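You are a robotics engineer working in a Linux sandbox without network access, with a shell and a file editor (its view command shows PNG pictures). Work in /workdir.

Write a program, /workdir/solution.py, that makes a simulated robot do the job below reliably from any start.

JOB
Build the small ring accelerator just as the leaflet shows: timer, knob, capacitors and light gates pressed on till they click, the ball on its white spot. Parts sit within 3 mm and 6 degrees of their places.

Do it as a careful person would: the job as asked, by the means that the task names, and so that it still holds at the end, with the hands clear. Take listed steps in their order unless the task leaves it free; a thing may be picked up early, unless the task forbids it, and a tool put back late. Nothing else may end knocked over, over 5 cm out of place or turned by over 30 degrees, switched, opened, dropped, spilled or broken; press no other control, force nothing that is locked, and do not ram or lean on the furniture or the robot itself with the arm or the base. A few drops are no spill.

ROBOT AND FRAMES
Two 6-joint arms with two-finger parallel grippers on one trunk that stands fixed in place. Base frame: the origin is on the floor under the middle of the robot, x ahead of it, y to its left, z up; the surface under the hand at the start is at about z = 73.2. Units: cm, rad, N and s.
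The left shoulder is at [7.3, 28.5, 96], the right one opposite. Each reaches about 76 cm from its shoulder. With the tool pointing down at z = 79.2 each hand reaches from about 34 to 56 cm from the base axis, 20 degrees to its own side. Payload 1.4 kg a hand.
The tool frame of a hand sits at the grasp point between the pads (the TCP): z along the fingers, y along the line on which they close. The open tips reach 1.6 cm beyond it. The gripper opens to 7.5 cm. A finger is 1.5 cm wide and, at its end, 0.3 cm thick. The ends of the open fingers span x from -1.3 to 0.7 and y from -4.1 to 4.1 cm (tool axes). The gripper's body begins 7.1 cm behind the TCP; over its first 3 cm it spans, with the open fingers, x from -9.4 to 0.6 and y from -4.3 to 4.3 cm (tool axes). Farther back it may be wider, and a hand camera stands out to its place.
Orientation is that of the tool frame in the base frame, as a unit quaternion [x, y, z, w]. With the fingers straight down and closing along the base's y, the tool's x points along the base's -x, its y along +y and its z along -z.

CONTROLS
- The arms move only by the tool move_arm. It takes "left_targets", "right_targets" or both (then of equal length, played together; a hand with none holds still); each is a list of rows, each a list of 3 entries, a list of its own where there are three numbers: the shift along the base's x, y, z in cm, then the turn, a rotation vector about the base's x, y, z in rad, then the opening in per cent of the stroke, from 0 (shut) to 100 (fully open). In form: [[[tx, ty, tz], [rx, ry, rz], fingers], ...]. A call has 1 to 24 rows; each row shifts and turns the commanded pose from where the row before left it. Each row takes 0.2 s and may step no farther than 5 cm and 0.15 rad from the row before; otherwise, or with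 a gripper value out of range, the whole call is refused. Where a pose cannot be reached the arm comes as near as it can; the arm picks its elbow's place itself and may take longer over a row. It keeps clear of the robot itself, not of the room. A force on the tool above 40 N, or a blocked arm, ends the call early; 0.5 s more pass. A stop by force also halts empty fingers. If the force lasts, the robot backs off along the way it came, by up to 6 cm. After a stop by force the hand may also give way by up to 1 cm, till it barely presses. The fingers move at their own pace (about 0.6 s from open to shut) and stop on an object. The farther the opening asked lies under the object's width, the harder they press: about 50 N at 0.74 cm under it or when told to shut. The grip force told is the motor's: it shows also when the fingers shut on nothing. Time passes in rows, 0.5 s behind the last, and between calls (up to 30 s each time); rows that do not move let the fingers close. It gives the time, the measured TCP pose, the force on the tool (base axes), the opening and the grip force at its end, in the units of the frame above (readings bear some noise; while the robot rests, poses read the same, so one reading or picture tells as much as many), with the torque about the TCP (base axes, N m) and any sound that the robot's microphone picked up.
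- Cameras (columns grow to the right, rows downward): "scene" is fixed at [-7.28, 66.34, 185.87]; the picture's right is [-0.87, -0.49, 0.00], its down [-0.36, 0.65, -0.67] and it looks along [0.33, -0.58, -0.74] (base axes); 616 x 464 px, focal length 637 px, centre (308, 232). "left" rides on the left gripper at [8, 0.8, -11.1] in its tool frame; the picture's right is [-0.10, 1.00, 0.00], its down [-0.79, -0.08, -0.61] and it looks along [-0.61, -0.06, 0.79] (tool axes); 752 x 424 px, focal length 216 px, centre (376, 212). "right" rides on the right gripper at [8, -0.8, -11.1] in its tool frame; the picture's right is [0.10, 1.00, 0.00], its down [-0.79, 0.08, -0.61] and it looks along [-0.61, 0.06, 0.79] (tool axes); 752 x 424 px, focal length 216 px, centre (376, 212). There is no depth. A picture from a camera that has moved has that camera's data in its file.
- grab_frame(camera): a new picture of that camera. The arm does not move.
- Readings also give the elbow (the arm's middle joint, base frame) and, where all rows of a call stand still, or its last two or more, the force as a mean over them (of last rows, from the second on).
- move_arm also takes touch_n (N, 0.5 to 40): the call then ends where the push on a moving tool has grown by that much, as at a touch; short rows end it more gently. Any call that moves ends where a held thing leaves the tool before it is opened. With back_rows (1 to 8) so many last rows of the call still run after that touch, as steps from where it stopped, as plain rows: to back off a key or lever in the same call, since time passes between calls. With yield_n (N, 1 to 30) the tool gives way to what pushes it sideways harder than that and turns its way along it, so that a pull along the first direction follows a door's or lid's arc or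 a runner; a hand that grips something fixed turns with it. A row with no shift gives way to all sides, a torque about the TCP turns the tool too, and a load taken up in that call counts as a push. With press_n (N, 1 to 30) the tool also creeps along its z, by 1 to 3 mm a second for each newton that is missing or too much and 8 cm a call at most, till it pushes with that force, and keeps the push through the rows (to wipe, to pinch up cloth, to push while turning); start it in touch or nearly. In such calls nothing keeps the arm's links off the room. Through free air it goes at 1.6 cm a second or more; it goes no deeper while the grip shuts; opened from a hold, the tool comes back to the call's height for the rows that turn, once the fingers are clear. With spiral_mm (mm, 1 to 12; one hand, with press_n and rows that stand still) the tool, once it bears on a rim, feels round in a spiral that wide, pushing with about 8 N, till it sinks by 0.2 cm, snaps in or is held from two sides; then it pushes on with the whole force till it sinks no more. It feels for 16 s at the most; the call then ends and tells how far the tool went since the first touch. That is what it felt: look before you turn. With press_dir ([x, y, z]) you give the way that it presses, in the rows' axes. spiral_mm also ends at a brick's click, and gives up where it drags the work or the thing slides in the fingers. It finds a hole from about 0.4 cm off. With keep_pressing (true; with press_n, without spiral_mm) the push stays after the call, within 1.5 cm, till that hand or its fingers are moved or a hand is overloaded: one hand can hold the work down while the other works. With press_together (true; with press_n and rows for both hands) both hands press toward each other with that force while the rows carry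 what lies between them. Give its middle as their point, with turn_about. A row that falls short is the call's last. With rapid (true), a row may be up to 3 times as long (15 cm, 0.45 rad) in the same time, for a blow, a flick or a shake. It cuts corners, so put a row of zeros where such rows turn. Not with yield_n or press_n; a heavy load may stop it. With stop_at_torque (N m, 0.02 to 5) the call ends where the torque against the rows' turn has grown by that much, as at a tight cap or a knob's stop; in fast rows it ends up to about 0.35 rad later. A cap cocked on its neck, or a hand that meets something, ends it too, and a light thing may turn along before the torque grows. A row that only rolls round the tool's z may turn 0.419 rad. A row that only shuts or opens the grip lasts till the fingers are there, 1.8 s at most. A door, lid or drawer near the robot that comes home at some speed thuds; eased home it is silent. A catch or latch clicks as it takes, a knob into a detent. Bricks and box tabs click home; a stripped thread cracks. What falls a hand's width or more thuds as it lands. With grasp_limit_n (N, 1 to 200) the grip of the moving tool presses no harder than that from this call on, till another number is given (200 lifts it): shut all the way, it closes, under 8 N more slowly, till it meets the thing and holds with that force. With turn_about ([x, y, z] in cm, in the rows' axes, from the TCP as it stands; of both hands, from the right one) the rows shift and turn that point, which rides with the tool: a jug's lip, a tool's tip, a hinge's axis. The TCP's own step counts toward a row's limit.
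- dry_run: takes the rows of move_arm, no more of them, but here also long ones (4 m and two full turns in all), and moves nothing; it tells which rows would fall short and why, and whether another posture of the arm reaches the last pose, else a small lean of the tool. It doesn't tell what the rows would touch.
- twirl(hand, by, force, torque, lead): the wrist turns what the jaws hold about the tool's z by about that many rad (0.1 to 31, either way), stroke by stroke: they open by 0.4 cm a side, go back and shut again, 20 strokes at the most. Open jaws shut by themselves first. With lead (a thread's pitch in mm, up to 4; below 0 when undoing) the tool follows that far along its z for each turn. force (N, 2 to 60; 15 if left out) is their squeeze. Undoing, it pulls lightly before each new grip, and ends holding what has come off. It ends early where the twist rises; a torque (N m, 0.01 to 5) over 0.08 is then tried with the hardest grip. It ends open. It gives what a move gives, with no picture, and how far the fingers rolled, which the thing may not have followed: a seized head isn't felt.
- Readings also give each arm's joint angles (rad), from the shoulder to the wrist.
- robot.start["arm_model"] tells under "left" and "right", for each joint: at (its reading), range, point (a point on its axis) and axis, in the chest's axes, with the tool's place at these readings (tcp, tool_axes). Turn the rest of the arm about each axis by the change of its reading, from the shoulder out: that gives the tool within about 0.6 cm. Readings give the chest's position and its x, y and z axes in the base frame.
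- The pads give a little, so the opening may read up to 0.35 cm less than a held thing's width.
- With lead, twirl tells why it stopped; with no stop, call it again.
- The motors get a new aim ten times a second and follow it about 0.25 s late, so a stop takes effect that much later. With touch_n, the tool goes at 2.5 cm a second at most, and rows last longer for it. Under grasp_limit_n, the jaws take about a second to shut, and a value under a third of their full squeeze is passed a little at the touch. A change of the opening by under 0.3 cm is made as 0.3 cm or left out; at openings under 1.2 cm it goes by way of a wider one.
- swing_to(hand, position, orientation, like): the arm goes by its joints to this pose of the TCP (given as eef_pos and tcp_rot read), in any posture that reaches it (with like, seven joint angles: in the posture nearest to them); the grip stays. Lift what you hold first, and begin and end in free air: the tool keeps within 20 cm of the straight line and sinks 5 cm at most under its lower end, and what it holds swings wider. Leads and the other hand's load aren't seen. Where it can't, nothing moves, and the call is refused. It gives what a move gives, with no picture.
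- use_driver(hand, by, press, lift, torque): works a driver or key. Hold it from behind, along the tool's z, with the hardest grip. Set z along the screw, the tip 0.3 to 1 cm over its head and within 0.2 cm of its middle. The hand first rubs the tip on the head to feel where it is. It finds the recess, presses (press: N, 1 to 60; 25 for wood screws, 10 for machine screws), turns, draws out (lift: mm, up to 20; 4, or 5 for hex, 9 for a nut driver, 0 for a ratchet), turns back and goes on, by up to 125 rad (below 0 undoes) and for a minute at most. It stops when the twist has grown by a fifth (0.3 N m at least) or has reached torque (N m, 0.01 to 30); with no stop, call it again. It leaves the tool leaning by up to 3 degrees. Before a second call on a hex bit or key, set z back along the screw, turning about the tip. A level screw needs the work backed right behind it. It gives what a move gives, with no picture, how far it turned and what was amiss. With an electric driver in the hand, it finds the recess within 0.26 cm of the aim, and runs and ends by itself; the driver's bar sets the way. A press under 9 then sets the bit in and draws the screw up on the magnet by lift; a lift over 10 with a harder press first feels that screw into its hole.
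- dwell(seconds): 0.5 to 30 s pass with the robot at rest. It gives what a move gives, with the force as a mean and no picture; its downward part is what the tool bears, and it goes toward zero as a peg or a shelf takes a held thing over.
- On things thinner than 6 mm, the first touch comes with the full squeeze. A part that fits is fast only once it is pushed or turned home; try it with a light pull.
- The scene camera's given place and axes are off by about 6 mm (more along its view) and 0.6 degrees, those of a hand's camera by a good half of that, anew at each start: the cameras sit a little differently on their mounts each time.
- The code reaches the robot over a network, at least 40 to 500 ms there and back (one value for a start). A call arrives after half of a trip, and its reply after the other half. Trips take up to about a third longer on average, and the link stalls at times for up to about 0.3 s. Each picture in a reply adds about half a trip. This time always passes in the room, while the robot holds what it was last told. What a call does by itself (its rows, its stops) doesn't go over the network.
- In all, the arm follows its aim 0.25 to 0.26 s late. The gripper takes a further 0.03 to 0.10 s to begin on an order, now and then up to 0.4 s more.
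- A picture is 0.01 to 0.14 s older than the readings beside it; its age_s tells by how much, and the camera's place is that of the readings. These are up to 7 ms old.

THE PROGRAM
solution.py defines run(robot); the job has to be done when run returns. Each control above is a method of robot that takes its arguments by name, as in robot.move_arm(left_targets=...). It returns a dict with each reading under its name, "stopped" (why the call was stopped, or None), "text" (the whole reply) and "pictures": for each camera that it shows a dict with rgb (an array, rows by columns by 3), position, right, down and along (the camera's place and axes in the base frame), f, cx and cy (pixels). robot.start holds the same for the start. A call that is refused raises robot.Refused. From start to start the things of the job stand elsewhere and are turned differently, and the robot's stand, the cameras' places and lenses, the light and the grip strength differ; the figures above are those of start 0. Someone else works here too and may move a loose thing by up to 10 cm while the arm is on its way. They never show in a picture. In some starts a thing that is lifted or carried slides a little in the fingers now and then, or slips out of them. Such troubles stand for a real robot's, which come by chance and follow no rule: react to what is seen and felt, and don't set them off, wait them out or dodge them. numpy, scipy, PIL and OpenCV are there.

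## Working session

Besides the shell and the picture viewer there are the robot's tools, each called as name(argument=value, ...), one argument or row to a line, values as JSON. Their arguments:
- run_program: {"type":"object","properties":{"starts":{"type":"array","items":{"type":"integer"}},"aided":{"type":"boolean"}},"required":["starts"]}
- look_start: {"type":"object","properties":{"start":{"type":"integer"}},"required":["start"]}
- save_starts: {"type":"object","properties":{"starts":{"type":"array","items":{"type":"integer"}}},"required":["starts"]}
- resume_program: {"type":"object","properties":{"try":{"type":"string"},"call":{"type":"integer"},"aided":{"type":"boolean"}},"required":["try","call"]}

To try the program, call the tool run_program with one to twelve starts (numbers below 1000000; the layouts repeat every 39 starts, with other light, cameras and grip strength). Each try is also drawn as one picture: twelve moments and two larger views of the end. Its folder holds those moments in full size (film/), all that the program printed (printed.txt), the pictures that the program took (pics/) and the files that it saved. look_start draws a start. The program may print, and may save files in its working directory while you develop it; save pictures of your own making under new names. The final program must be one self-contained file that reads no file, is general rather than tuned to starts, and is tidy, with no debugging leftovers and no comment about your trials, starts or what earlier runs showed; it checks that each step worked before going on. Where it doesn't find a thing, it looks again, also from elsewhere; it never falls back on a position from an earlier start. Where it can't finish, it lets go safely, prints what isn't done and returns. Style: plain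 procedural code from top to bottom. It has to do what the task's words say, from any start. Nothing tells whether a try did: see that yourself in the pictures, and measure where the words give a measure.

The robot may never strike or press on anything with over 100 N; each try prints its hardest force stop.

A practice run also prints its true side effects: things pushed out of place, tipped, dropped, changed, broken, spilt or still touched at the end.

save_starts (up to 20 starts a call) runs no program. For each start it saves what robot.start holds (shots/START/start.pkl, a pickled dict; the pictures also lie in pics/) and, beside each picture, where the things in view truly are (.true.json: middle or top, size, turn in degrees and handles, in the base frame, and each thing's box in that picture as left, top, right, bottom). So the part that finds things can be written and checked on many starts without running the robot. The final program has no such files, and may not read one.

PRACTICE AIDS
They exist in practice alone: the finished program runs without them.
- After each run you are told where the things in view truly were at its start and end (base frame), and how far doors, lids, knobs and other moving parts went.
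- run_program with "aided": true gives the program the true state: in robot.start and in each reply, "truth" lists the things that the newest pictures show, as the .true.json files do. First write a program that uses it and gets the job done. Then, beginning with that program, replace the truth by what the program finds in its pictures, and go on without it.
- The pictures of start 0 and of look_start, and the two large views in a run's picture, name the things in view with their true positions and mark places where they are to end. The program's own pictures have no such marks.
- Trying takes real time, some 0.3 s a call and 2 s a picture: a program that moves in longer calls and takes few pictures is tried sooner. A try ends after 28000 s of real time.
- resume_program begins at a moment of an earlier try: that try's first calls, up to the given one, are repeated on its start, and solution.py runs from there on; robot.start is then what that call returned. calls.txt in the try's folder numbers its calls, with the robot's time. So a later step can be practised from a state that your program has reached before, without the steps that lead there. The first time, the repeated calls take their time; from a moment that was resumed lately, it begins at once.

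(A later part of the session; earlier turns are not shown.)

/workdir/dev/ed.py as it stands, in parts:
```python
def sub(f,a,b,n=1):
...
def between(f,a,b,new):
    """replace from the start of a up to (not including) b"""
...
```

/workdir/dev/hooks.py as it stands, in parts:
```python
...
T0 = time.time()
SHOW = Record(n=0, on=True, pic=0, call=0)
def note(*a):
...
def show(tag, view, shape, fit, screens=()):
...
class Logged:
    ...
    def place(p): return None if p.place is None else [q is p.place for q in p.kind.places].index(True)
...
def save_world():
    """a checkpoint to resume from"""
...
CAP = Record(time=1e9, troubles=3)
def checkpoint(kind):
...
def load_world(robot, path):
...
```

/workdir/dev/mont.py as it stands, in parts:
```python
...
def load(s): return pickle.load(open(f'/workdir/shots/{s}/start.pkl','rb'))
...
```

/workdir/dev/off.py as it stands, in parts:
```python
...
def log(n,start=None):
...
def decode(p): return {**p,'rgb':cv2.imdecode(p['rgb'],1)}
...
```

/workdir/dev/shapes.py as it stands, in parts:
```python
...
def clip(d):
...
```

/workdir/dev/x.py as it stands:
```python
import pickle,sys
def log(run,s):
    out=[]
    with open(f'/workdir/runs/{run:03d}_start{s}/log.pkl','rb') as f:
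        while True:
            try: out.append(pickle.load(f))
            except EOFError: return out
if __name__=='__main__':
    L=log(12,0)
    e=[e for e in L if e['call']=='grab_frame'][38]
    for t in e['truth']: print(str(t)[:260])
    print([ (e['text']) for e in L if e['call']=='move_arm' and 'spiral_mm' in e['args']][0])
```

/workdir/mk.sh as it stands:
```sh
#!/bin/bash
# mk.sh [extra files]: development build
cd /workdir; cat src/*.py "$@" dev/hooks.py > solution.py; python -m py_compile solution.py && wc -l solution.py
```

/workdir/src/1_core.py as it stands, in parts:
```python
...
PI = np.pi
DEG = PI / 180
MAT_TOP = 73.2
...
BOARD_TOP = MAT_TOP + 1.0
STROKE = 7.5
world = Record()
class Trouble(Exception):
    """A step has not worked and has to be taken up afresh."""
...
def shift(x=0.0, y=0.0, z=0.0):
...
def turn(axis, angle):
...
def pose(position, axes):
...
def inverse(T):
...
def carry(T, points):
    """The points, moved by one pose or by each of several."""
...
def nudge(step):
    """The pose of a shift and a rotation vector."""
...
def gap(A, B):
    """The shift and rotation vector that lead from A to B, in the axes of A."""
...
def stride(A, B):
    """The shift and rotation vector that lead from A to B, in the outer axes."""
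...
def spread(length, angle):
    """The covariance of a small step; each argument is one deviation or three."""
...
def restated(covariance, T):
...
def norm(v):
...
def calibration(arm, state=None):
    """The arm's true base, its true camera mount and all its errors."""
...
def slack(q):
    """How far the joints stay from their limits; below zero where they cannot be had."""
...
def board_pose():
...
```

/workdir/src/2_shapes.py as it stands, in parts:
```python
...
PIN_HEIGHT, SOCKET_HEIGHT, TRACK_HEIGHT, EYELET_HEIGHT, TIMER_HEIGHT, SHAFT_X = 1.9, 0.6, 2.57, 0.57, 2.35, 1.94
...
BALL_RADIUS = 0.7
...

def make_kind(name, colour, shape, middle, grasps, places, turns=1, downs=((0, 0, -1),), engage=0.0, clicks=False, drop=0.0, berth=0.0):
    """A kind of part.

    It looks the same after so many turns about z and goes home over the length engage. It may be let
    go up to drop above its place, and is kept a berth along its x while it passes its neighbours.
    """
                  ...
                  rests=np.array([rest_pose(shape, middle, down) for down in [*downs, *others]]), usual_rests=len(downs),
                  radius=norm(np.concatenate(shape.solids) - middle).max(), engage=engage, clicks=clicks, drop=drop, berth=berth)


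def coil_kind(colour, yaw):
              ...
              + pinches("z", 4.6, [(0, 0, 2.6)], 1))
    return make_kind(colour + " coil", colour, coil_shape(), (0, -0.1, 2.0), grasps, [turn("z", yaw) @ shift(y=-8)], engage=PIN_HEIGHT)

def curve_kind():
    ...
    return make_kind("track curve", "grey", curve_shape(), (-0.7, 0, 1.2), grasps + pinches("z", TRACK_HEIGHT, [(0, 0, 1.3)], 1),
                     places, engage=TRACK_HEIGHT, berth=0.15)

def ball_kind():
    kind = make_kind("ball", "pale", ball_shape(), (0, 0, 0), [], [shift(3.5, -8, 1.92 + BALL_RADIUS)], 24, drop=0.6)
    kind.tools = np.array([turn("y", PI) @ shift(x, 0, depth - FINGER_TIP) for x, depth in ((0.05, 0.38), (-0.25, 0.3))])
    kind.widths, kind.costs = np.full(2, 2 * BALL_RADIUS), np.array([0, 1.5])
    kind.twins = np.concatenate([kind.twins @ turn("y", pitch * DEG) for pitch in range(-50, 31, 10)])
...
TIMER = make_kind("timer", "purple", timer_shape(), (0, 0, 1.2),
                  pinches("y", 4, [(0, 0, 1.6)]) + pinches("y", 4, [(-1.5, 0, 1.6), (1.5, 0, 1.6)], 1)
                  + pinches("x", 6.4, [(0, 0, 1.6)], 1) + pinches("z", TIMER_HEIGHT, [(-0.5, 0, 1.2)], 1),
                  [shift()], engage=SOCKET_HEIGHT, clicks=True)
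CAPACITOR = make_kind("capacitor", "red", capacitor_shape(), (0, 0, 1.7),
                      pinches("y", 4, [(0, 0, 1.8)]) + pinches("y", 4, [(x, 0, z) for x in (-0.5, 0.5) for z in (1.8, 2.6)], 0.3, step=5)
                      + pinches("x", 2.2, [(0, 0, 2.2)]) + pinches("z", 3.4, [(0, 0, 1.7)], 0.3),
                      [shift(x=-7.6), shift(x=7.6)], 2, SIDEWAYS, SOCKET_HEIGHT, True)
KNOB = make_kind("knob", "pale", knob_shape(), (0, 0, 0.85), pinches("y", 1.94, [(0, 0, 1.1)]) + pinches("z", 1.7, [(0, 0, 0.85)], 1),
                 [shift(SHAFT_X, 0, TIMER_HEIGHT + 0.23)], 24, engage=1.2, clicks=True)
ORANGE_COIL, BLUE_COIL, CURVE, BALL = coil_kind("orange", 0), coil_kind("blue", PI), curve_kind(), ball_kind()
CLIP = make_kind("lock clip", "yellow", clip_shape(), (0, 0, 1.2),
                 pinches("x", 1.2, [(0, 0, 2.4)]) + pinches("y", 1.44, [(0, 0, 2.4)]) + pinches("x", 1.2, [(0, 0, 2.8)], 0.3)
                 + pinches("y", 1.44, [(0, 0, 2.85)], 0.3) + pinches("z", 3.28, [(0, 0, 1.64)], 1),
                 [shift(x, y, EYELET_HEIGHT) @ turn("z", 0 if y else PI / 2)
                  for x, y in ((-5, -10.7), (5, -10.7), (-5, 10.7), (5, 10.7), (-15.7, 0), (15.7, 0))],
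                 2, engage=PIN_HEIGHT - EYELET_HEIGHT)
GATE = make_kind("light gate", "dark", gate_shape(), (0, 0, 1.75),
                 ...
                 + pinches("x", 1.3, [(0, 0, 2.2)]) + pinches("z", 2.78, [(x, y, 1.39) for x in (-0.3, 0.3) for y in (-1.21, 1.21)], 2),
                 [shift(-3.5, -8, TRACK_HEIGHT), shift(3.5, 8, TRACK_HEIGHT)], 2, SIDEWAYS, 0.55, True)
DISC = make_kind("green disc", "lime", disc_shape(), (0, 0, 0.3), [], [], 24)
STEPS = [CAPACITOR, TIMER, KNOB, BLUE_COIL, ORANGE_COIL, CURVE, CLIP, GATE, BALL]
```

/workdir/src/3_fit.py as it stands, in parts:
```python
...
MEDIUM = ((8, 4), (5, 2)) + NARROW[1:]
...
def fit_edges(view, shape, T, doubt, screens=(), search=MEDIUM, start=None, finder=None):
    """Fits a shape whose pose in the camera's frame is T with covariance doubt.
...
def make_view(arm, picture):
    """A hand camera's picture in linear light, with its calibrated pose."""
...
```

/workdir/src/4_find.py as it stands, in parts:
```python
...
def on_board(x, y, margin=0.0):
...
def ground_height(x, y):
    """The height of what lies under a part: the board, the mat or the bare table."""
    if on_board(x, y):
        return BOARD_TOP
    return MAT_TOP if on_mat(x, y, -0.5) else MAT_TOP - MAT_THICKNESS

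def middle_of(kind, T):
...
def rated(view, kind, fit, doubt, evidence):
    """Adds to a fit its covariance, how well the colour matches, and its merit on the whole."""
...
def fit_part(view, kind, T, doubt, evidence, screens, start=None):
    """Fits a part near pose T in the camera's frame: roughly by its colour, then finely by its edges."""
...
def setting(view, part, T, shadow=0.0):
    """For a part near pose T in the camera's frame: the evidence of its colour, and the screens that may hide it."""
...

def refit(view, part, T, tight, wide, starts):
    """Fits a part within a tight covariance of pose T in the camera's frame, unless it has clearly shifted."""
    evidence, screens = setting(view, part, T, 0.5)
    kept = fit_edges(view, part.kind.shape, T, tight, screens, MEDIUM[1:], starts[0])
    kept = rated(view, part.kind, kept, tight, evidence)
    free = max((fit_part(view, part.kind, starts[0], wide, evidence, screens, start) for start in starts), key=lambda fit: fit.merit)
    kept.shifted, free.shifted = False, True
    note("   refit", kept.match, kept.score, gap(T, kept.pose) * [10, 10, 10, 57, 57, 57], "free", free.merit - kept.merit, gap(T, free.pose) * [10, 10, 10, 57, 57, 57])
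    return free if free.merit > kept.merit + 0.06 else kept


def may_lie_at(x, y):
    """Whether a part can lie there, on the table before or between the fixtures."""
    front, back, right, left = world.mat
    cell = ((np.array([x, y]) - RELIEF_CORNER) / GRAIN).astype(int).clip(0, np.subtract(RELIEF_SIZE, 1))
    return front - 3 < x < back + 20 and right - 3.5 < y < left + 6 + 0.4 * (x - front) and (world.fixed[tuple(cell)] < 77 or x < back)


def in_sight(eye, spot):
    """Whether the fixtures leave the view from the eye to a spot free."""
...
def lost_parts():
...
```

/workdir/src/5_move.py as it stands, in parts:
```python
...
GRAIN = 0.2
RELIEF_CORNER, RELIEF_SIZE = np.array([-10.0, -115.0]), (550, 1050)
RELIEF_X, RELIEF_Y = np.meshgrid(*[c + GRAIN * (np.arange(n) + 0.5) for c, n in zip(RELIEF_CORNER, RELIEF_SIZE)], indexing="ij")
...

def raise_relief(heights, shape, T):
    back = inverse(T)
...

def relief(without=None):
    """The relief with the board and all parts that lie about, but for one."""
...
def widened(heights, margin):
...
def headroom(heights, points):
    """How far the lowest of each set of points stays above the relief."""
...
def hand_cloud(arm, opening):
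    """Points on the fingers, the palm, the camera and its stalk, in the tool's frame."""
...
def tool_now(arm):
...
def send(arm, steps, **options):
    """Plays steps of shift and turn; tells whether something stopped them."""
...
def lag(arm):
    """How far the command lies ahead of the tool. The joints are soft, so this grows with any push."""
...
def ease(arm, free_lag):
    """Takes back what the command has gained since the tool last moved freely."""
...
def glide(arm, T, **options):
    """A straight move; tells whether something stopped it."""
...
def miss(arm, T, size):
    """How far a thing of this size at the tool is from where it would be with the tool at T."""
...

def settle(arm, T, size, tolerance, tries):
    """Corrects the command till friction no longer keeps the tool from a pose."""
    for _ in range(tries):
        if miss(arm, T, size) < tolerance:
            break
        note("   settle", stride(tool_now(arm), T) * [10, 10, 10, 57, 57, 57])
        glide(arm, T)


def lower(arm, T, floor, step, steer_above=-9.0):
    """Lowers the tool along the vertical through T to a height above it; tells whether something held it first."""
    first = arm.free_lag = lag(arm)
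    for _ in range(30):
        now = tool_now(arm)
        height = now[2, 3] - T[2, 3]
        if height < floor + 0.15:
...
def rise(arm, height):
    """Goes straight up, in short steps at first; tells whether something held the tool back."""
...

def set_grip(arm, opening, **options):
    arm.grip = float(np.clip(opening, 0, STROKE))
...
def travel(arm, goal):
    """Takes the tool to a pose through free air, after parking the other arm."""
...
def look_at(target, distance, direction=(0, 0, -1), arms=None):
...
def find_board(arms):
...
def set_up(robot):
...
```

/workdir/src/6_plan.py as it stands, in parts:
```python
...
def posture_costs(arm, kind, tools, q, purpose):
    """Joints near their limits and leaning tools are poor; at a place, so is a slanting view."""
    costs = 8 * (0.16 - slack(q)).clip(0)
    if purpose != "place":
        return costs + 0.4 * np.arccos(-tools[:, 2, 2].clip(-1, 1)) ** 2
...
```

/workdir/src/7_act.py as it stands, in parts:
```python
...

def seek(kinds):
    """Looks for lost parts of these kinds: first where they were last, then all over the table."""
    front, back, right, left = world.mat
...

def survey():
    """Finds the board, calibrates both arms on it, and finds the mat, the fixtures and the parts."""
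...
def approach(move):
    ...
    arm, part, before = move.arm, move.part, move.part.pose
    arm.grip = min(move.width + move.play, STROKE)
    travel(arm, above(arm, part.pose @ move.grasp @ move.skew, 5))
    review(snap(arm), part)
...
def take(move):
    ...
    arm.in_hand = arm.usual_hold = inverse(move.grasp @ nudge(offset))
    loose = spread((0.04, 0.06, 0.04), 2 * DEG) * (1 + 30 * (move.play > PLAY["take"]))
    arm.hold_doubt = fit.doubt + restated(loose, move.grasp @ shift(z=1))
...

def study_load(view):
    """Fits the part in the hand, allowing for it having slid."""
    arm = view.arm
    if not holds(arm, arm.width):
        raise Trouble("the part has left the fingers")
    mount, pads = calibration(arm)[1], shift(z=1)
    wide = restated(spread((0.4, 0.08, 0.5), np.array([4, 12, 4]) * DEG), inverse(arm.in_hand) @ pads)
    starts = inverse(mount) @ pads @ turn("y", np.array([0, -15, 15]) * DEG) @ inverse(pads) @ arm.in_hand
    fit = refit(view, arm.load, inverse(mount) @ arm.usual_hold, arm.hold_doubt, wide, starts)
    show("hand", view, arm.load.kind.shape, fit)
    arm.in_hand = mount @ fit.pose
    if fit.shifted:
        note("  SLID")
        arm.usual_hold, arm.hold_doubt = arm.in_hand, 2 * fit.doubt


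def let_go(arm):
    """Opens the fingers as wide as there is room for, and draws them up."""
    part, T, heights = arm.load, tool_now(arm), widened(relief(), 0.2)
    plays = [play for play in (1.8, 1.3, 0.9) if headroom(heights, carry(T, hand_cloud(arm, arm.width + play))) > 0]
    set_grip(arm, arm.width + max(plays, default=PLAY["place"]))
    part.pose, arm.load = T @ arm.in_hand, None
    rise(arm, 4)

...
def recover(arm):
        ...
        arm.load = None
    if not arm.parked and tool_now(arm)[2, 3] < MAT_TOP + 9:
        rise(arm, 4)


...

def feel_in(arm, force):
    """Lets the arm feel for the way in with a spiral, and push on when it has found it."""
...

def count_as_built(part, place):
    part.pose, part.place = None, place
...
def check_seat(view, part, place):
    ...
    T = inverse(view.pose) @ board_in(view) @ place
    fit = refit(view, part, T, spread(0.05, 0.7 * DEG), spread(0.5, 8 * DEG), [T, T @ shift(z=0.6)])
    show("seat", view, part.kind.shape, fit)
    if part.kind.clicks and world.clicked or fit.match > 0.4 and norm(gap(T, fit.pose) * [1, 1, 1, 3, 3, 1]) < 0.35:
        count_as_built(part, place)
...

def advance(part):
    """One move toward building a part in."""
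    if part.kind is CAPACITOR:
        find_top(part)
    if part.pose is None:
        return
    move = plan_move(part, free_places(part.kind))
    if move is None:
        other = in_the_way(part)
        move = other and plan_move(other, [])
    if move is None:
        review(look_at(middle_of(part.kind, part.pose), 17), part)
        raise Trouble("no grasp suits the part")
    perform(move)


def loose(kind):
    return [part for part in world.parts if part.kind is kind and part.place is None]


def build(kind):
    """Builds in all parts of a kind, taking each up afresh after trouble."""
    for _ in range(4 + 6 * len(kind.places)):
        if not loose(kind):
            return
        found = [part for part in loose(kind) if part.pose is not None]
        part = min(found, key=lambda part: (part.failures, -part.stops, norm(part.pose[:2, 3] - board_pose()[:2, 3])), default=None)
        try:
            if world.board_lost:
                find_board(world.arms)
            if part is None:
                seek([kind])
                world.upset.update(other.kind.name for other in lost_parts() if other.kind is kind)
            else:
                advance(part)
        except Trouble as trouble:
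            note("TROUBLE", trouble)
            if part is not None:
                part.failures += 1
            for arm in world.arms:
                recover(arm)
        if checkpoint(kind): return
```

```bash
cd /workdir/dev && cat > e1.py <<'EOF'
from ed import *
# ---- shapes
sub('src/2_shapes.py','downs=((0, 0, -1),), engage=0.0, clicks=False','downs=((0, 0, -1),), rims=(0.0,), clicks=False')
sub('src/2_shapes.py','''    It looks the same after so many turns about z and goes home over the length engage. It may be let
    go up to drop above its place, and is kept a berth along its x while it passes its neighbours.''',
'''    It looks the same after so many turns about z. Off its mark, it comes to rest on a rim, so high above its place.
    It may be let go up to drop above its place, and is kept a berth along its x while it passes its neighbours.''')
sub('src/2_shapes.py','''.max(), engage=engage, clicks=clicks, drop=drop, berth=berth)''','''.max(), rims=np.array(rims), engage=max(rims),
                  clicks=clicks, drop=drop, berth=berth)''')
sub('src/2_shapes.py','engage=PIN_HEIGHT)','rims=[PIN_HEIGHT])')
sub('src/2_shapes.py','engage=TRACK_HEIGHT, berth','rims=[TRACK_HEIGHT, PIN_HEIGHT], berth')
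sub('src/2_shapes.py','engage=SOCKET_HEIGHT, clicks','rims=[SOCKET_HEIGHT], clicks')
sub('src/2_shapes.py','SIDEWAYS, SOCKET_HEIGHT, True','SIDEWAYS, [SOCKET_HEIGHT], True')
sub('src/2_shapes.py','engage=1.2, clicks','rims=[1.15], clicks')
sub('src/2_shapes.py','engage=PIN_HEIGHT - EYELET_HEIGHT','rims=[PIN_HEIGHT - EYELET_HEIGHT]')
sub('src/2_shapes.py','SIDEWAYS, 0.55, True','SIDEWAYS, [0.65], True')
sub('src/2_shapes.py','''for x, depth in ((0.05, 0.38), (-0.25, 0.3))])
    kind.widths, kind.costs = np.full(2, 2 * BALL_RADIUS), np.array([0, 1.5])''','''for x, depth in ((0.05, 0.38), (-0.25, 0.3), (0.05, -0.15))])
    kind.widths, kind.costs = np.full(3, 2 * BALL_RADIUS), np.array([0, 1.5, 30])''')

# ---- find
between('src/4_find.py','def refit','def may_lie_at','''def refit(view, part, T, tight, wide, starts):
    """Fits a part within a tight covariance of pose T in the camera's frame, unless it has clearly shifted."""
    kind, (evidence, screens) = part.kind, setting(view, part, T, 0.5)
    kept = rated(view, kind, fit_edges(view, kind.shape, T, tight, screens, MEDIUM[1:]), tight, evidence)
    fits = [rated(view, kind, fit_edges(view, kind.shape, T, wide, screens, MEDIUM[1:], start), wide, evidence) for start in starts]
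    fits += [fit_part(view, kind, T, wide, evidence, screens, start) for start in starts[::3]]
    in_view = max(kept.support, 1e-3) / max(kept.score, 1e-3)

    def merit(fit):
        step = gap(T, fit.pose)
        return 0.7 * fit.match + min(fit.support / in_view, 1) + (0.15 if fit is kept else -0.02 * step @ np.linalg.solve(wide, step))

    best = max([kept, *fits], key=merit)
    best.shifted = best is not kept
    note("   refit", kept.match, kept.score, gap(T, kept.pose) * [10, 10, 10, 57, 57, 57], "free", max(map(merit, fits)) - merit(kept), gap(T, max(fits, key=merit).pose) * [10, 10, 10, 57, 57, 57])
    return best


''')
sub('src/4_find.py','''    """The height of what lies under a part: the board, the mat or the bare table."""
    if on_board(x, y):
        return BOARD_TOP
''','''    """The height of what lies under a part: the board with what is built on it, the mat or the bare table."""
    if on_board(x, y):
        return np.median(heights_of(world.built, board_pose(), *np.meshgrid(x + np.linspace(-0.4, 0.4, 3), y + np.linspace(-0.4, 0.4, 3))).clip(BOARD_TOP))
''')

# ---- move
between('src/5_move.py','def raise_relief','def relief(','''def top_of(planes, x, y):
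    """The height of a convex solid, given by its planes, over points of the table."""
    a, b, c, d = planes.T
    level = (0.03 - d - x[..., None] * a - y[..., None] * b) / np.where(abs(c) < 1e-6, 1e-6, c)
    top, bottom = np.where(c > -1e-6, level, 1e9).min(-1), np.where(c > -1e-6, -1e9, level).max(-1)
    return np.where(top >= bottom, top - 0.03, 0)


def heights_of(shape, T, x, y):
    back = inverse(T)
    return np.max([top_of(planes @ back, x, y) for planes in shape.planes], 0)


def raise_relief(heights, shape, T):
    back = inverse(T)
    for solid, planes in zip(shape.solids, shape.planes):
        cells = (carry(T, solid)[:, :2] - RELIEF_CORNER) / GRAIN
        area = tuple(slice(max(int(a), 0), max(int(b) + 1, 0)) for a, b in zip(cells.min(0), cells.max(0)))
        heights[area] = np.maximum(heights[area], top_of(planes @ back, RELIEF_X[area], RELIEF_Y[area]))


''')
between('src/5_move.py','def settle','def lower','''def settle(arm, T, size, tolerance, tries):
    """Corrects the command till friction no longer keeps the tool from a pose, but does not force it there."""
    first = lag(arm)
    for _ in range(tries):
        if miss(arm, T, size) < tolerance:
            return
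        note("   settle", stride(tool_now(arm), T) * [10, 10, 10, 57, 57, 57])
        glide(arm, T)
        if norm((lag(arm) - first)[:3]) > 1.6:
            note("   settle in contact", (lag(arm) - first)[:3])
            ease(arm, first)
            return


''')
sub('src/5_move.py','''def set_grip(''','''def withdraw(arm, least=0.0):
    """Goes straight up till the fingers have room to open fully."""
    hands = np.concatenate([hand_cloud(arm, opening) for opening in np.linspace(arm.opening, STROKE, 3)])
    height = np.clip(0.9 - headroom(widened(relief(), 0.4), carry(tool_now(arm), hands)), least, 7)
    if height > 0.3 and rise(arm, height):
        set_grip(arm, arm.opening + 1.5)
        rise(arm, height)


def circle(arm, step, radius):
    """Leads the command along a spiral that closes in on where a step ends, rocking it about the vertical."""
    radii, angles = np.linspace(radius, 0.15, 22), np.linspace(0, 5 * PI, 22) + 20 * radius
    spiral = radii[:, None] * np.c_[np.cos(angles), np.sin(angles), np.zeros((22, 3)), 0.06 * np.sin(1.7 * angles)]
    send(arm, np.diff([np.zeros(6), *(step + spiral), step], axis=0))


def set_grip(''')

# ---- plan
sub('src/6_plan.py','''    costs = 8 * (0.16 - slack(q)).clip(0)
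''','''    costs = 8 * (0.16 - slack(q)).clip(0) + (6 if purpose == "place" else 1.5) * (0.9 - q[:, 2]).clip(0)
''')
sub('src/6_plan.py','"""Joints near their limits and leaning tools are poor;','"""Joints near their limits, a straight elbow and leaning tools are poor;')

# ---- act
between('src/7_act.py','def seek','def survey','''def seek(kinds, spots):
    """Looks at one spot after another, each from its direction, while parts of these kinds are lost."""
    for x, y, direction in spots:
        if not any(part.kind in kinds for part in lost_parts()):
            return
        try:
            gather([look_at(np.array([x, y, MAT_TOP + 1]), 22, direction)])
        except Trouble:
            continue


def seek_nearby():
    """Looks for parts that have just been lost, round where they were last."""
    for part in lost_parts():
        if part.last is not None:
            seek([part.kind], [(*part.last[:2], direction) for direction in ((0, 0, -1), (0, 0.6, -1), (0, -0.6, -1))])
            part.last = None


def seek_everywhere(kinds):
    front, back, right, left = world.mat
    ys = sorted(np.linspace(right + 10, left - 6, 6), key=lambda y: -y if kinds[0] in (CURVE, CLIP) else y)
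    seek(kinds, [(x, y, direction) for direction in ((0.2, 0, -1), (0.3, 0.6, -1), (0.3, -0.6, -1))
                 for side in (ys[:3], ys[3:]) for x in (back + 3, front + 7, (front + back) / 2) for y in side])


''')
sub('src/7_act.py','''        seek(kinds)
''','''        seek_everywhere(kinds)
''')
sub('src/7_act.py','''    arm.grip = min(move.width + move.play, STROKE)
''','''    withdraw(arm)
    arm.grip = min(move.width + move.play, STROKE)
''')
sub('src/7_act.py','loose = spread((0.04, 0.06, 0.04), 2 * DEG)','loose = spread((0.04, 0.06, 0.04), 1.2 * DEG)')
between('src/7_act.py','def study_load','def let_go','''def study_load(view):
    """Fits the part in the hand, allowing for it having slid the way its weight pulls, now or when it was lifted."""
    arm, hold = view.arm, view.arm.usual_hold
    if not holds(arm, arm.width):
        raise Trouble("the part has left the fingers")
    mount, pads = calibration(arm)[1], shift(z=1)
    downs = np.c_[[-arm.origin[2, :3], -(tool_now(arm) @ hold)[2, :3]], np.zeros((2, 3))]
    tight = arm.hold_doubt + 0.1 ** 2 * downs.T @ downs
    wide = arm.hold_doubt + 0.4 ** 2 * downs.T @ downs + restated(spread((0.1, 0.04, 0.1), np.array([1.5, 6, 1.5]) * DEG), inverse(hold) @ pads)
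    starts = [inverse(mount) @ pads @ turn("y", angle * DEG) @ inverse(pads) @ hold @ nudge(slide * downs.mean(0))
              for angle in (0, -9, 9) for slide in (0, 0.3, 0.6)]
    fit = refit(view, arm.load, starts[0], tight, wide, starts)
    show("hand", view, arm.load.kind.shape, fit)
    arm.in_hand = mount @ fit.pose
    if fit.shifted:
        note("  SLID", gap(hold, arm.in_hand) * [10, 10, 10, 57, 57, 57])
        arm.usual_hold, arm.hold_doubt = arm.in_hand, 2 * fit.doubt


''')
sub('src/7_act.py','''    part.pose, arm.load = T @ arm.in_hand, None
    rise(arm, 4)''','''    part.pose, arm.load = T @ arm.in_hand, None
    withdraw(arm, 4)''')
sub('src/7_act.py','''    if not arm.parked and tool_now(arm)[2, 3] < MAT_TOP + 9:
        rise(arm, 4)
''','''    if not arm.parked:
        withdraw(arm)
''')
between('src/7_act.py','def feel_in','def count_as_built','''def learn_from_touch(arm, T):
    """Corrects the hold and the tool's goal by the height at which the part has met a rim.

    A picture is least sure along its line of sight, so that is where the error is put.
    """
    error = min(height_over(arm, T) - arm.load.kind.rims, key=abs)
    if not 0.07 < abs(error) < 0.45:
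        return T
    sight_line = arm.in_hand[:3, 3] - calibration(arm)[1][:3, 3]
    change = shift(*sight_line * (error - 0.07 * np.sign(error)) / min(T[2, :3] @ sight_line, -5) * -1)
    arm.in_hand, arm.usual_hold = change @ arm.in_hand, change @ arm.usual_hold
    return T @ inverse(change)


def feel_in(arm, T, floor):
    """Circles about the goal under a light push, ever wider, till the part has sunk to a height above its place."""
    radius, goal = 0.35, T
    for _ in range(12):
        height = height_over(arm, T)
        if world.clicked or height < floor or radius > 0.85:
            return
        step = stride(tool_now(arm), goal).clip(-0.3, 0.3)
        step[2] = arm.free_lag[2] - 0.35 - lag(arm)[2]
        circle(arm, step, radius)
        note("   circled", radius, stride(tool_now(arm), T) * [10, 10, 10, 57, 57, 57], "lag", (lag(arm) - arm.free_lag)[:3] * 10, arm.force)
        radius += 0.12
        if height - height_over(arm, T) > 0.15:
            radius, goal = 0.3, pose(tool_now(arm)[:3, 3], T[:3, :3])


def press_home(arm, T, force):
    """Pushes ever harder, keeping the tool upright, till the part clicks."""
    while not world.clicked and arm.force[2] < force and arm.free_lag[2] - lag(arm)[2] < 7 and height_over(arm, T) > -0.7:
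        note("   press", stride(tool_now(arm), T) * [10, 10, 10, 57, 57, 57], "lag", (lag(arm) - arm.free_lag)[:3] * 10, arm.force)
        if send(arm, [stride(tool_now(arm), pose(tool_now(arm)[:3, 3] - [0, 0, 0.7], T[:3, :3])), np.zeros(6)]):
            break
    note("   pressed", world.clicked, stride(tool_now(arm), T) * [10, 10, 10, 57, 57, 57], arm.force)


def draw_out(arm, T, height):
    """Lifts a part that has not gone home, shaking it loose if it jams; tells whether it has come free."""
    for radius in (0.3, 0.5, 0.5):
        if not rise(arm, max(height - height_over(arm, T), 0.3)):
            return True
        circle(arm, np.array([0, 0, 0.9, 0, 0, 0]), radius)
        ease(arm, arm.free_lag)
    return False


def insert(move):
    """Brings the part in the hand onto its place; it is still held afterwards."""
    arm, kind = move.arm, move.part.kind
    size, hover, seated = 0.8 * kind.radius, kind.engage + kind.drop + 0.35, kind.drop + 0.3
    aside = shift(*move.end[:3, 0] * kind.berth)
    travel(arm, above(arm, move.end @ move.twin @ inverse(arm.in_hand), hover + 1.2))
    T = sight(move)
    settle(arm, aside @ shift(z=hover + 0.9) @ T, size, 0.25, 3)
    world.clicked, free = False, True
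    for force in (27, 30, 33, 35):
        if free and not lower(arm, aside @ T, hover + 0.2, 0.5):
            T = sight(move)
            settle(arm, aside @ shift(z=hover) @ T, size, 0.07, 6)
            if not (kind.berth and lower(arm, aside @ T, kind.engage - 0.5, 0.3)):
                lower(arm, T, -0.6, 0.3, min(kind.engage, PIN_HEIGHT) - 0.4)
        note("  held at", stride(tool_now(arm), T) * [10, 10, 10, 57, 57, 57], world.clicked)
        if not world.clicked and seated < height_over(arm, T) < hover + 0.1:
            T = learn_from_touch(arm, T)
            feel_in(arm, T, seated)
            note("  felt", stride(tool_now(arm), T) * [10, 10, 10, 57, 57, 57], world.clicked, arm.force)
        if kind.clicks and height_over(arm, T) < max(seated, kind.engage - 0.45):
            press_home(arm, T, force)
        ease(arm, arm.free_lag)
        if world.clicked if kind.clicks else height_over(arm, T) < seated:
            if kind.drop:
                settle(arm, shift(z=height_over(arm, T) + 0.15) @ T, size, 0.08, 6)
            return
        T = sight(move)
        note("  stuck", stride(tool_now(arm), T) * [10, 10, 10, 57, 57, 57])
        free = draw_out(arm, T, hover + 0.7)
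    if free:
        raise Trouble("the part does not go onto its place")


''')
sub('src/7_act.py','''    fit = refit(view, part, T, spread(0.05, 0.7 * DEG), spread(0.5, 8 * DEG), [T, T @ shift(z=0.6)])
''','''    if part.kind is BALL:
        wide, starts = spread((0.6, 0.1, 0.03), DEG), [T @ shift(x) for x in (0, -0.4, 0.4)]
    else:
        wide, starts = spread(0.5, 8 * DEG), [T, T @ shift(z=0.6)]
    fit = refit(view, part, T, spread(0.05, 0.7 * DEG), wide, starts)
''')
sub('src/7_act.py','''norm(gap(T, fit.pose) * [1, 1, 1, 3, 3, 1]) < 0.35:''','''norm(gap(T, fit.pose) * [1, 1, 1, 3, 3, 1]) < (0.25 if part.kind is BALL else 0.35):''')
between('src/7_act.py','def build(',None,'''def build(kind):
    """Builds in all parts of a kind, taking each up afresh after trouble."""
    for _ in range(10 + 8 * len(kind.places)):
        if not loose(kind):
            return
        try:
            if world.board_lost:
                find_board(world.arms)
            seek_nearby()
            found = [part for part in loose(kind) if part.pose is not None]
            if found:
                advance(min(found, key=lambda part: (part.failures, -part.stops, norm(part.pose[:2, 3] - board_pose()[:2, 3]))))
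            else:
                seek_everywhere([kind])
                world.upset.update(part.kind.name for part in lost_parts() if part.kind is kind)
        except Trouble as trouble:
            note("TROUBLE", trouble)
            for arm in world.arms:
                recover(arm)
        if checkpoint(kind): return
''')
between('src/7_act.py','def advance','def loose','''def advance(part):
    """One move toward building a part in."""
    part.failures += 1
    if part.kind is CAPACITOR:
        find_top(part)
    if part.pose is None:
        return
    move = plan_move(part, free_places(part.kind))
    if move is None:
        other = in_the_way(part)
        move = other and plan_move(other, [])
    if move is None:
        review(look_at(middle_of(part.kind, part.pose), 17), part)
        raise Trouble("no grasp suits the part")
    perform(move)
    part.failures -= 1


''')
sub('src/7_act.py','''    change = shift(*sight_line * (error - 0.07 * np.sign(error)) / min(T[2, :3] @ sight_line, -5) * -1)''','''    change = shift(*sight_line * (error - 0.07 * np.sign(error)) / max(-T[2, :3] @ sight_line, 5))''')
EOF
python e1.py && cat > /workdir/src/8_run.py <<'EOF'


# ---------------------------------------------------------------- the job

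def prepare():
    """Surveys the table, and starts over if that fails."""
    for _ in range(2):
        try:
            return survey()
        except Trouble as trouble:
            note("TROUBLE", trouble)
            for arm in world.arms:
                recover(arm)
    survey()


def finish():
    """Leaves both hands empty and clear of the work."""
    for step, arm in itertools.product((recover, park), world.arms):
        try:
            step(arm)
        except (Trouble, world.robot.Refused) as trouble:
            print(f"The {arm.name} hand may not be clear: {trouble}.")


def run(robot):
    set_up(robot)
    try:
        prepare()
        save_world()
        for kind in STEPS:
            build(kind)
            if loose(kind):
                break
    except (Trouble, robot.Refused) as trouble:
        print(f"Stopped: {trouble}.")
    finish()
    missing = [part.kind.name for part in world.parts if part.kind.places and part.place is None]
    if missing or not world.parts:
        print("Not built in:", ", ".join(missing) or "all parts")
    else:
        print("The accelerator is built.")
EOF
cd /workdir && cat dev/tp.py | head -30; grep -n "def sketch" -A22 src/2_shapes.py | head -5; grep -n "planes" src/2_shapes.py
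```

```text
# offline: plan all moves on survey data
from off import *
import time
S.note=lambda *a:None
def prep(s): S.load_world(None,f'/tmp/prep{s}.pkl')
def pitch(T): return round(np.degrees(np.arctan2(-T[2,0],-T[2,2])))
if __name__=='__main__':
  for s in map(int,sys.argv[1:]):
    prep(s); t=time.time(); print('==',s)
    for kind in STEPS:
        out=[]
        for p in sorted([p for p in world.parts if p.kind is kind and p.pose is not None],key=lambda p:norm(p.pose[:2,3]-[25,-30])):
            o=f'({p.pose[0,3]:.0f},{p.pose[1,3]:.0f})'
            for n in range(4):
                m=plan_move(p,free_places(kind))
                if m is None: o+=' FAIL'; break
                o+=f' {m.arm.name[0]}{m.width:.1f}{"*" if m.play>2 else ""}[{pitch(p.pose@m.grasp)}>{pitch(m.end@m.twin@m.grasp)}]{m.cost:.1f}'
                if m.place is not None:
                    p.place=m.place;p.pose=None; world.built=joined([(world.built,shift()),(kind.shape,m.place)]); break
                p.pose=m.end; p.stops+=1
            out.append(o)
        print('  ',kind.name[-5:],' | '.join(out))
    print('   t',round(time.time()-t))
7:def sketch(step=0.2):
8-    return Record(samples=[], solids=[], patches=[], step=step)
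9-
10-
11-def add_edge(s, a, b, weight=1.0, drawn=0, radius=0.0):
71:    planes = [np.unique(ConvexHull(solid).equations.round(5), axis=0) for solid in s.solids]
73:                  solids=s.solids, planes=planes, patches=s.patches)
82:                  planes=[planes @ inverse(T) for s, T in members for planes in s.planes], patches=[])
266:    planes = ConvexHull(corners).equations
269:        down = planes[(-(planes @ np.r_[middle, 1]) / np.maximum(planes[:, :3] @ down, 1e-9)).argmin(), :3]
```

```bash
cd /workdir && cat > dev/t_a.py <<'EOF'


def run(robot):
    CAP.time, CAP.troubles = 3000, 5
    set_up(robot)
    prepare()
    save_world()
    for kind in STEPS:
        needs = {"knob": [TIMER], "light gate": [BLUE_COIL, ORANGE_COIL], "ball": [ORANGE_COIL]}.get(kind.name, [])
        if time.time() - T0 < CAP.time and not any(loose(k) for k in needs): build(kind)
    finish()
    note("MISSING", [part.kind.name for part in world.parts if part.kind.places and part.place is None])
EOF
./mk.sh dev/t_a.py && cd dev && cat off.py | head -20 && cat > e2.py <<'EOF'
from off import *
import time
from x import log
S.note=print
L=log(12,0)
es=[e for e in L if e['call']=='grab_frame' and any(a['load'] is not None for a in e['world']['arms'])]
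class R:
    def move_arm(s,**kw):
        print(np.array([r[0]+r[1] for r in list(kw.values())[0]]).round(2)[[0,1,2,-2,-1]]); return last
last=[e for e in L if e['call']=='move_arm'][-1]
for e in es[::3]:
    S.load_world(R(),e['world']); arm=[a for a in world.arms if a.load is not None][0]; v=make_view(arm,decode(e['pictures'][arm.name]))
    t=time.time(); S.SHOW.on=False; study_load(v); print(arm.load.kind.name,time.time()-t)
B=board_pose()
for p in ((0,0),(3.5,-8),(0,-8),(3.8,10.7),(12,0)):
    t=time.time(); x,y,_=carry(B,[(*p,0)])[0]; print(p,ground_height(x,y)-BOARD_TOP,time.time()-t)
T=shift(z=-0.85)@tool_now(arm); print(stride(T,learn_from_touch(arm,T)))
circle(arm,np.array([.1,0,-.3,0,0,0]),0.5); withdraw(arm,4)
EOF
python e2.py
```

```text
2378 solution.py
# offline access to logged tries
import sys, pickle, glob, os, numpy as np, cv2
sys.path.insert(0,'/workdir')
import solution as S
from solution import *
S.SHOW.on=False
def rundir(n,start=None): return sorted(glob.glob(f'/workdir/runs/{n:03d}_start{"*" if start is None else start}'))[0]
def log(n,start=None):
    out=[]
    with open(rundir(n,start)+'/log.pkl','rb') as f:
        while True:
            try: out.append(pickle.load(f))
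            except EOFError: return out
def decode(p): return {**p,'rgb':cv2.imdecode(p['rgb'],1)}
def boot(L):
    st=dict(L[0]); st['pictures']={c:decode(p) for c,p in st['pictures'].items()}
    set_up(Record(start=st))
def views(L,final=True,only=None):
    """picture number -> view"""
    out={}; n=0; last=[e for e in L if 'state' in e][-1]['state']
   refit 0.7214303016662598 0.739576059487871 [ 0.61  0.11 -0.13 -0.11 -1.9   0.05] free -0.14456364434028735 [ 0.67  0.08 -0.06 -0.23 -1.94  0.06]
timer 0.2138538360595703
   refit 0.6697686910629272 0.6610258554952336 [-0.25  0.1  -0.14  0.2  -0.77 -0.2 ] free -0.15072224189123418 [-0.27  0.08 -0.29  0.46 -0.91 -0.28]
knob 0.14975285530090332
   refit 0.590146005153656 0.4258530749106703 [ 0.09  0.39  0.63  0.08 -0.07 -0.11] free -0.09285973199743924 [ 0.67  2.3  -2.3   8.56 -2.35 -0.02]
knob 0.15071821212768555
   refit 0.5184813737869263 0.4472752333374453 [-0.04  0.16  0.9   0.15  0.69 -0.05] free 0.41681172523560683 [ 0.27  0.91  9.73  2.18 -0.55 -0.09]
  SLID [ 0.27  0.91  9.73  2.18 -0.55 -0.09]
knob 0.14743375778198242
   refit 0.573035717010498 0.38661984503372376 [ 0.19  0.7   3.16  0.78 -0.33 -0.02] free -0.1267288213556924 [-0.41 -0.18  7.43 -5.73  4.28  0.03]
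knob 0.1541132926940918
   refit 0.8131693601608276 0.7231528508454305 [ 0.24 -0.02  0.07  0.42 -0.42 -0.06] free -0.13264601215601513 [ 0.43 -0.12 -0.82  0.18 -0.69 -0.04]
knob 0.1602022647857666
   refit 0.6896860003471375 0.7565813639861627 [ 0.35  1.62 -0.59  3.72 -0.27  0.47] free -0.19402837140176055 [ 0.34  1.66 -0.65  3.81 -0.28  0.47]
blue coil 0.3397557735443115
   refit 0.7965916395187378 0.5366213185877308 [-1.2  -0.23 -0.53  0.41  2.93 -0.31] free -0.09747972049581288 [-0.65 -0.24 -0.94  0.77  5.61  0.01]
light gate 0.1947021484375
   refit 0.7860472202301025 0.4836933230225857 [-0.26  0.79 -0.6   0.62  0.59  0.04] free -0.1471491745779081 [-0.24  0.75 -0.55  0.47  0.4  -0.08]
light gate 0.21310687065124512
   refit 0.7545905709266663 0.4563297400591601 [ 0.37 -0.04 -0.2   0.01 -0.42 -0.01] free -0.18311557059885974 [-0.13 -0.26 -0.06 -0.8   0.6  -0.49]
light gate 0.19885921478271484
   refit 0.6874710321426392 0.422186235372793 [-2.46 -0.91  0.97 -2.61  4.82 -0.06] free -0.08654811687694974 [ 5.47  1.01 -1.17  1.94 -9.79  2.12]
light gate 0.16675829887390137
   refit 0.7613425850868225 0.8438781889467925 [ 0.1   0.51  0.63  1.06 -0.01 -0.4 ] free -0.03593245529070388 [ 0.03  0.6   0.43  1.44  0.28 -0.38]
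light gate 0.16969037055969238
   refit 0.8182575702667236 0.6160634365600691 [ 0.35  0.1  -0.5   0.43  1.71 -0.74] free -0.0698247724148564 [ 1.41  0.08 -0.75  0.24 -8.21 -1.5 ]
light gate 0.24457693099975586
   refit 0.6352803707122803 0.7018626964985241 [ 0.41  0.47  0.89 -0.01 -0.09  0.01] free -0.11045487610967553 [ 0.43  0.91  0.96  0.04 -0.1   0.03]
ball 0.14294743537902832
(0, 0) 2.3499999999999943 0.0016632080078125
(3.5, -8) 1.9200000000000017 0.0014908313751220703
(0, -8) 4.499312540527654 0.0014369487762451172
(3.8, 10.7) 0.5699999999999932 0.0014235973358154297
(12, 0) 0.0 0.0014691352844238281
[-0. -0. -0.  0.  0. -0.]
[[-0.32 -0.27 -0.3   0.    0.   -0.03]
 [ 0.3  -0.2   0.    0.    0.    0.01]
 [ 0.34  0.06  0.    0.    0.    0.03]
 [-0.04  0.11  0.    0.    0.    0.01]
 [-0.13 -0.08  0.    0.    0.    0.  ]]Traceback (most recent call last):
  File "/workdir/dev/e2.py", line 18, in <module>
    circle(arm,np.array([.1,0,-.3,0,0,0]),0.5); withdraw(arm,4)
                                                ~~~~~~~~^^^^^^^
  File "/workdir/solution.py", line 1481, in withdraw
    if height > 0.3 and rise(arm, height):
                        ~~~~^^^^^^^^^^^^^
  File "/workdir/solution.py", line 1469, in rise
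    glide(arm, shift(z=z) @ T)
    ~~~~~^^^^^^^^^^^^^^^^^^^^^
  File "/workdir/solution.py", line 1418, in glide
    return send(arm, steps_through(arm, line_to(arm, arm.q, T)), **options)
  File "/workdir/solution.py", line 1374, in send
    read_arms(world.robot.move_arm(**{arm.name + "_targets": rows}, **options))
              ~~~~~~~~~~~~~~~~~~~~^^^^^^^^^^^^^^^^^^^^^^^^^^^^^^^^^^^^^^^^^^^^
  File "/workdir/dev/e2.py", line 9, in move_arm
    print(np.array([r[0]+r[1] for r in list(kw.values())[0]]).round(2)[[0,1,2,-2,-1]]); return last
          ~~~~~~~~~~~~~~~~~~~~~~~~~~~~~~~~~~~~~~~~~~~~~~~~~~~~~~~~~~~~^^^^^^^^^^^^^^^
IndexError: index 1 is out of bounds for axis 0 with size 1
```

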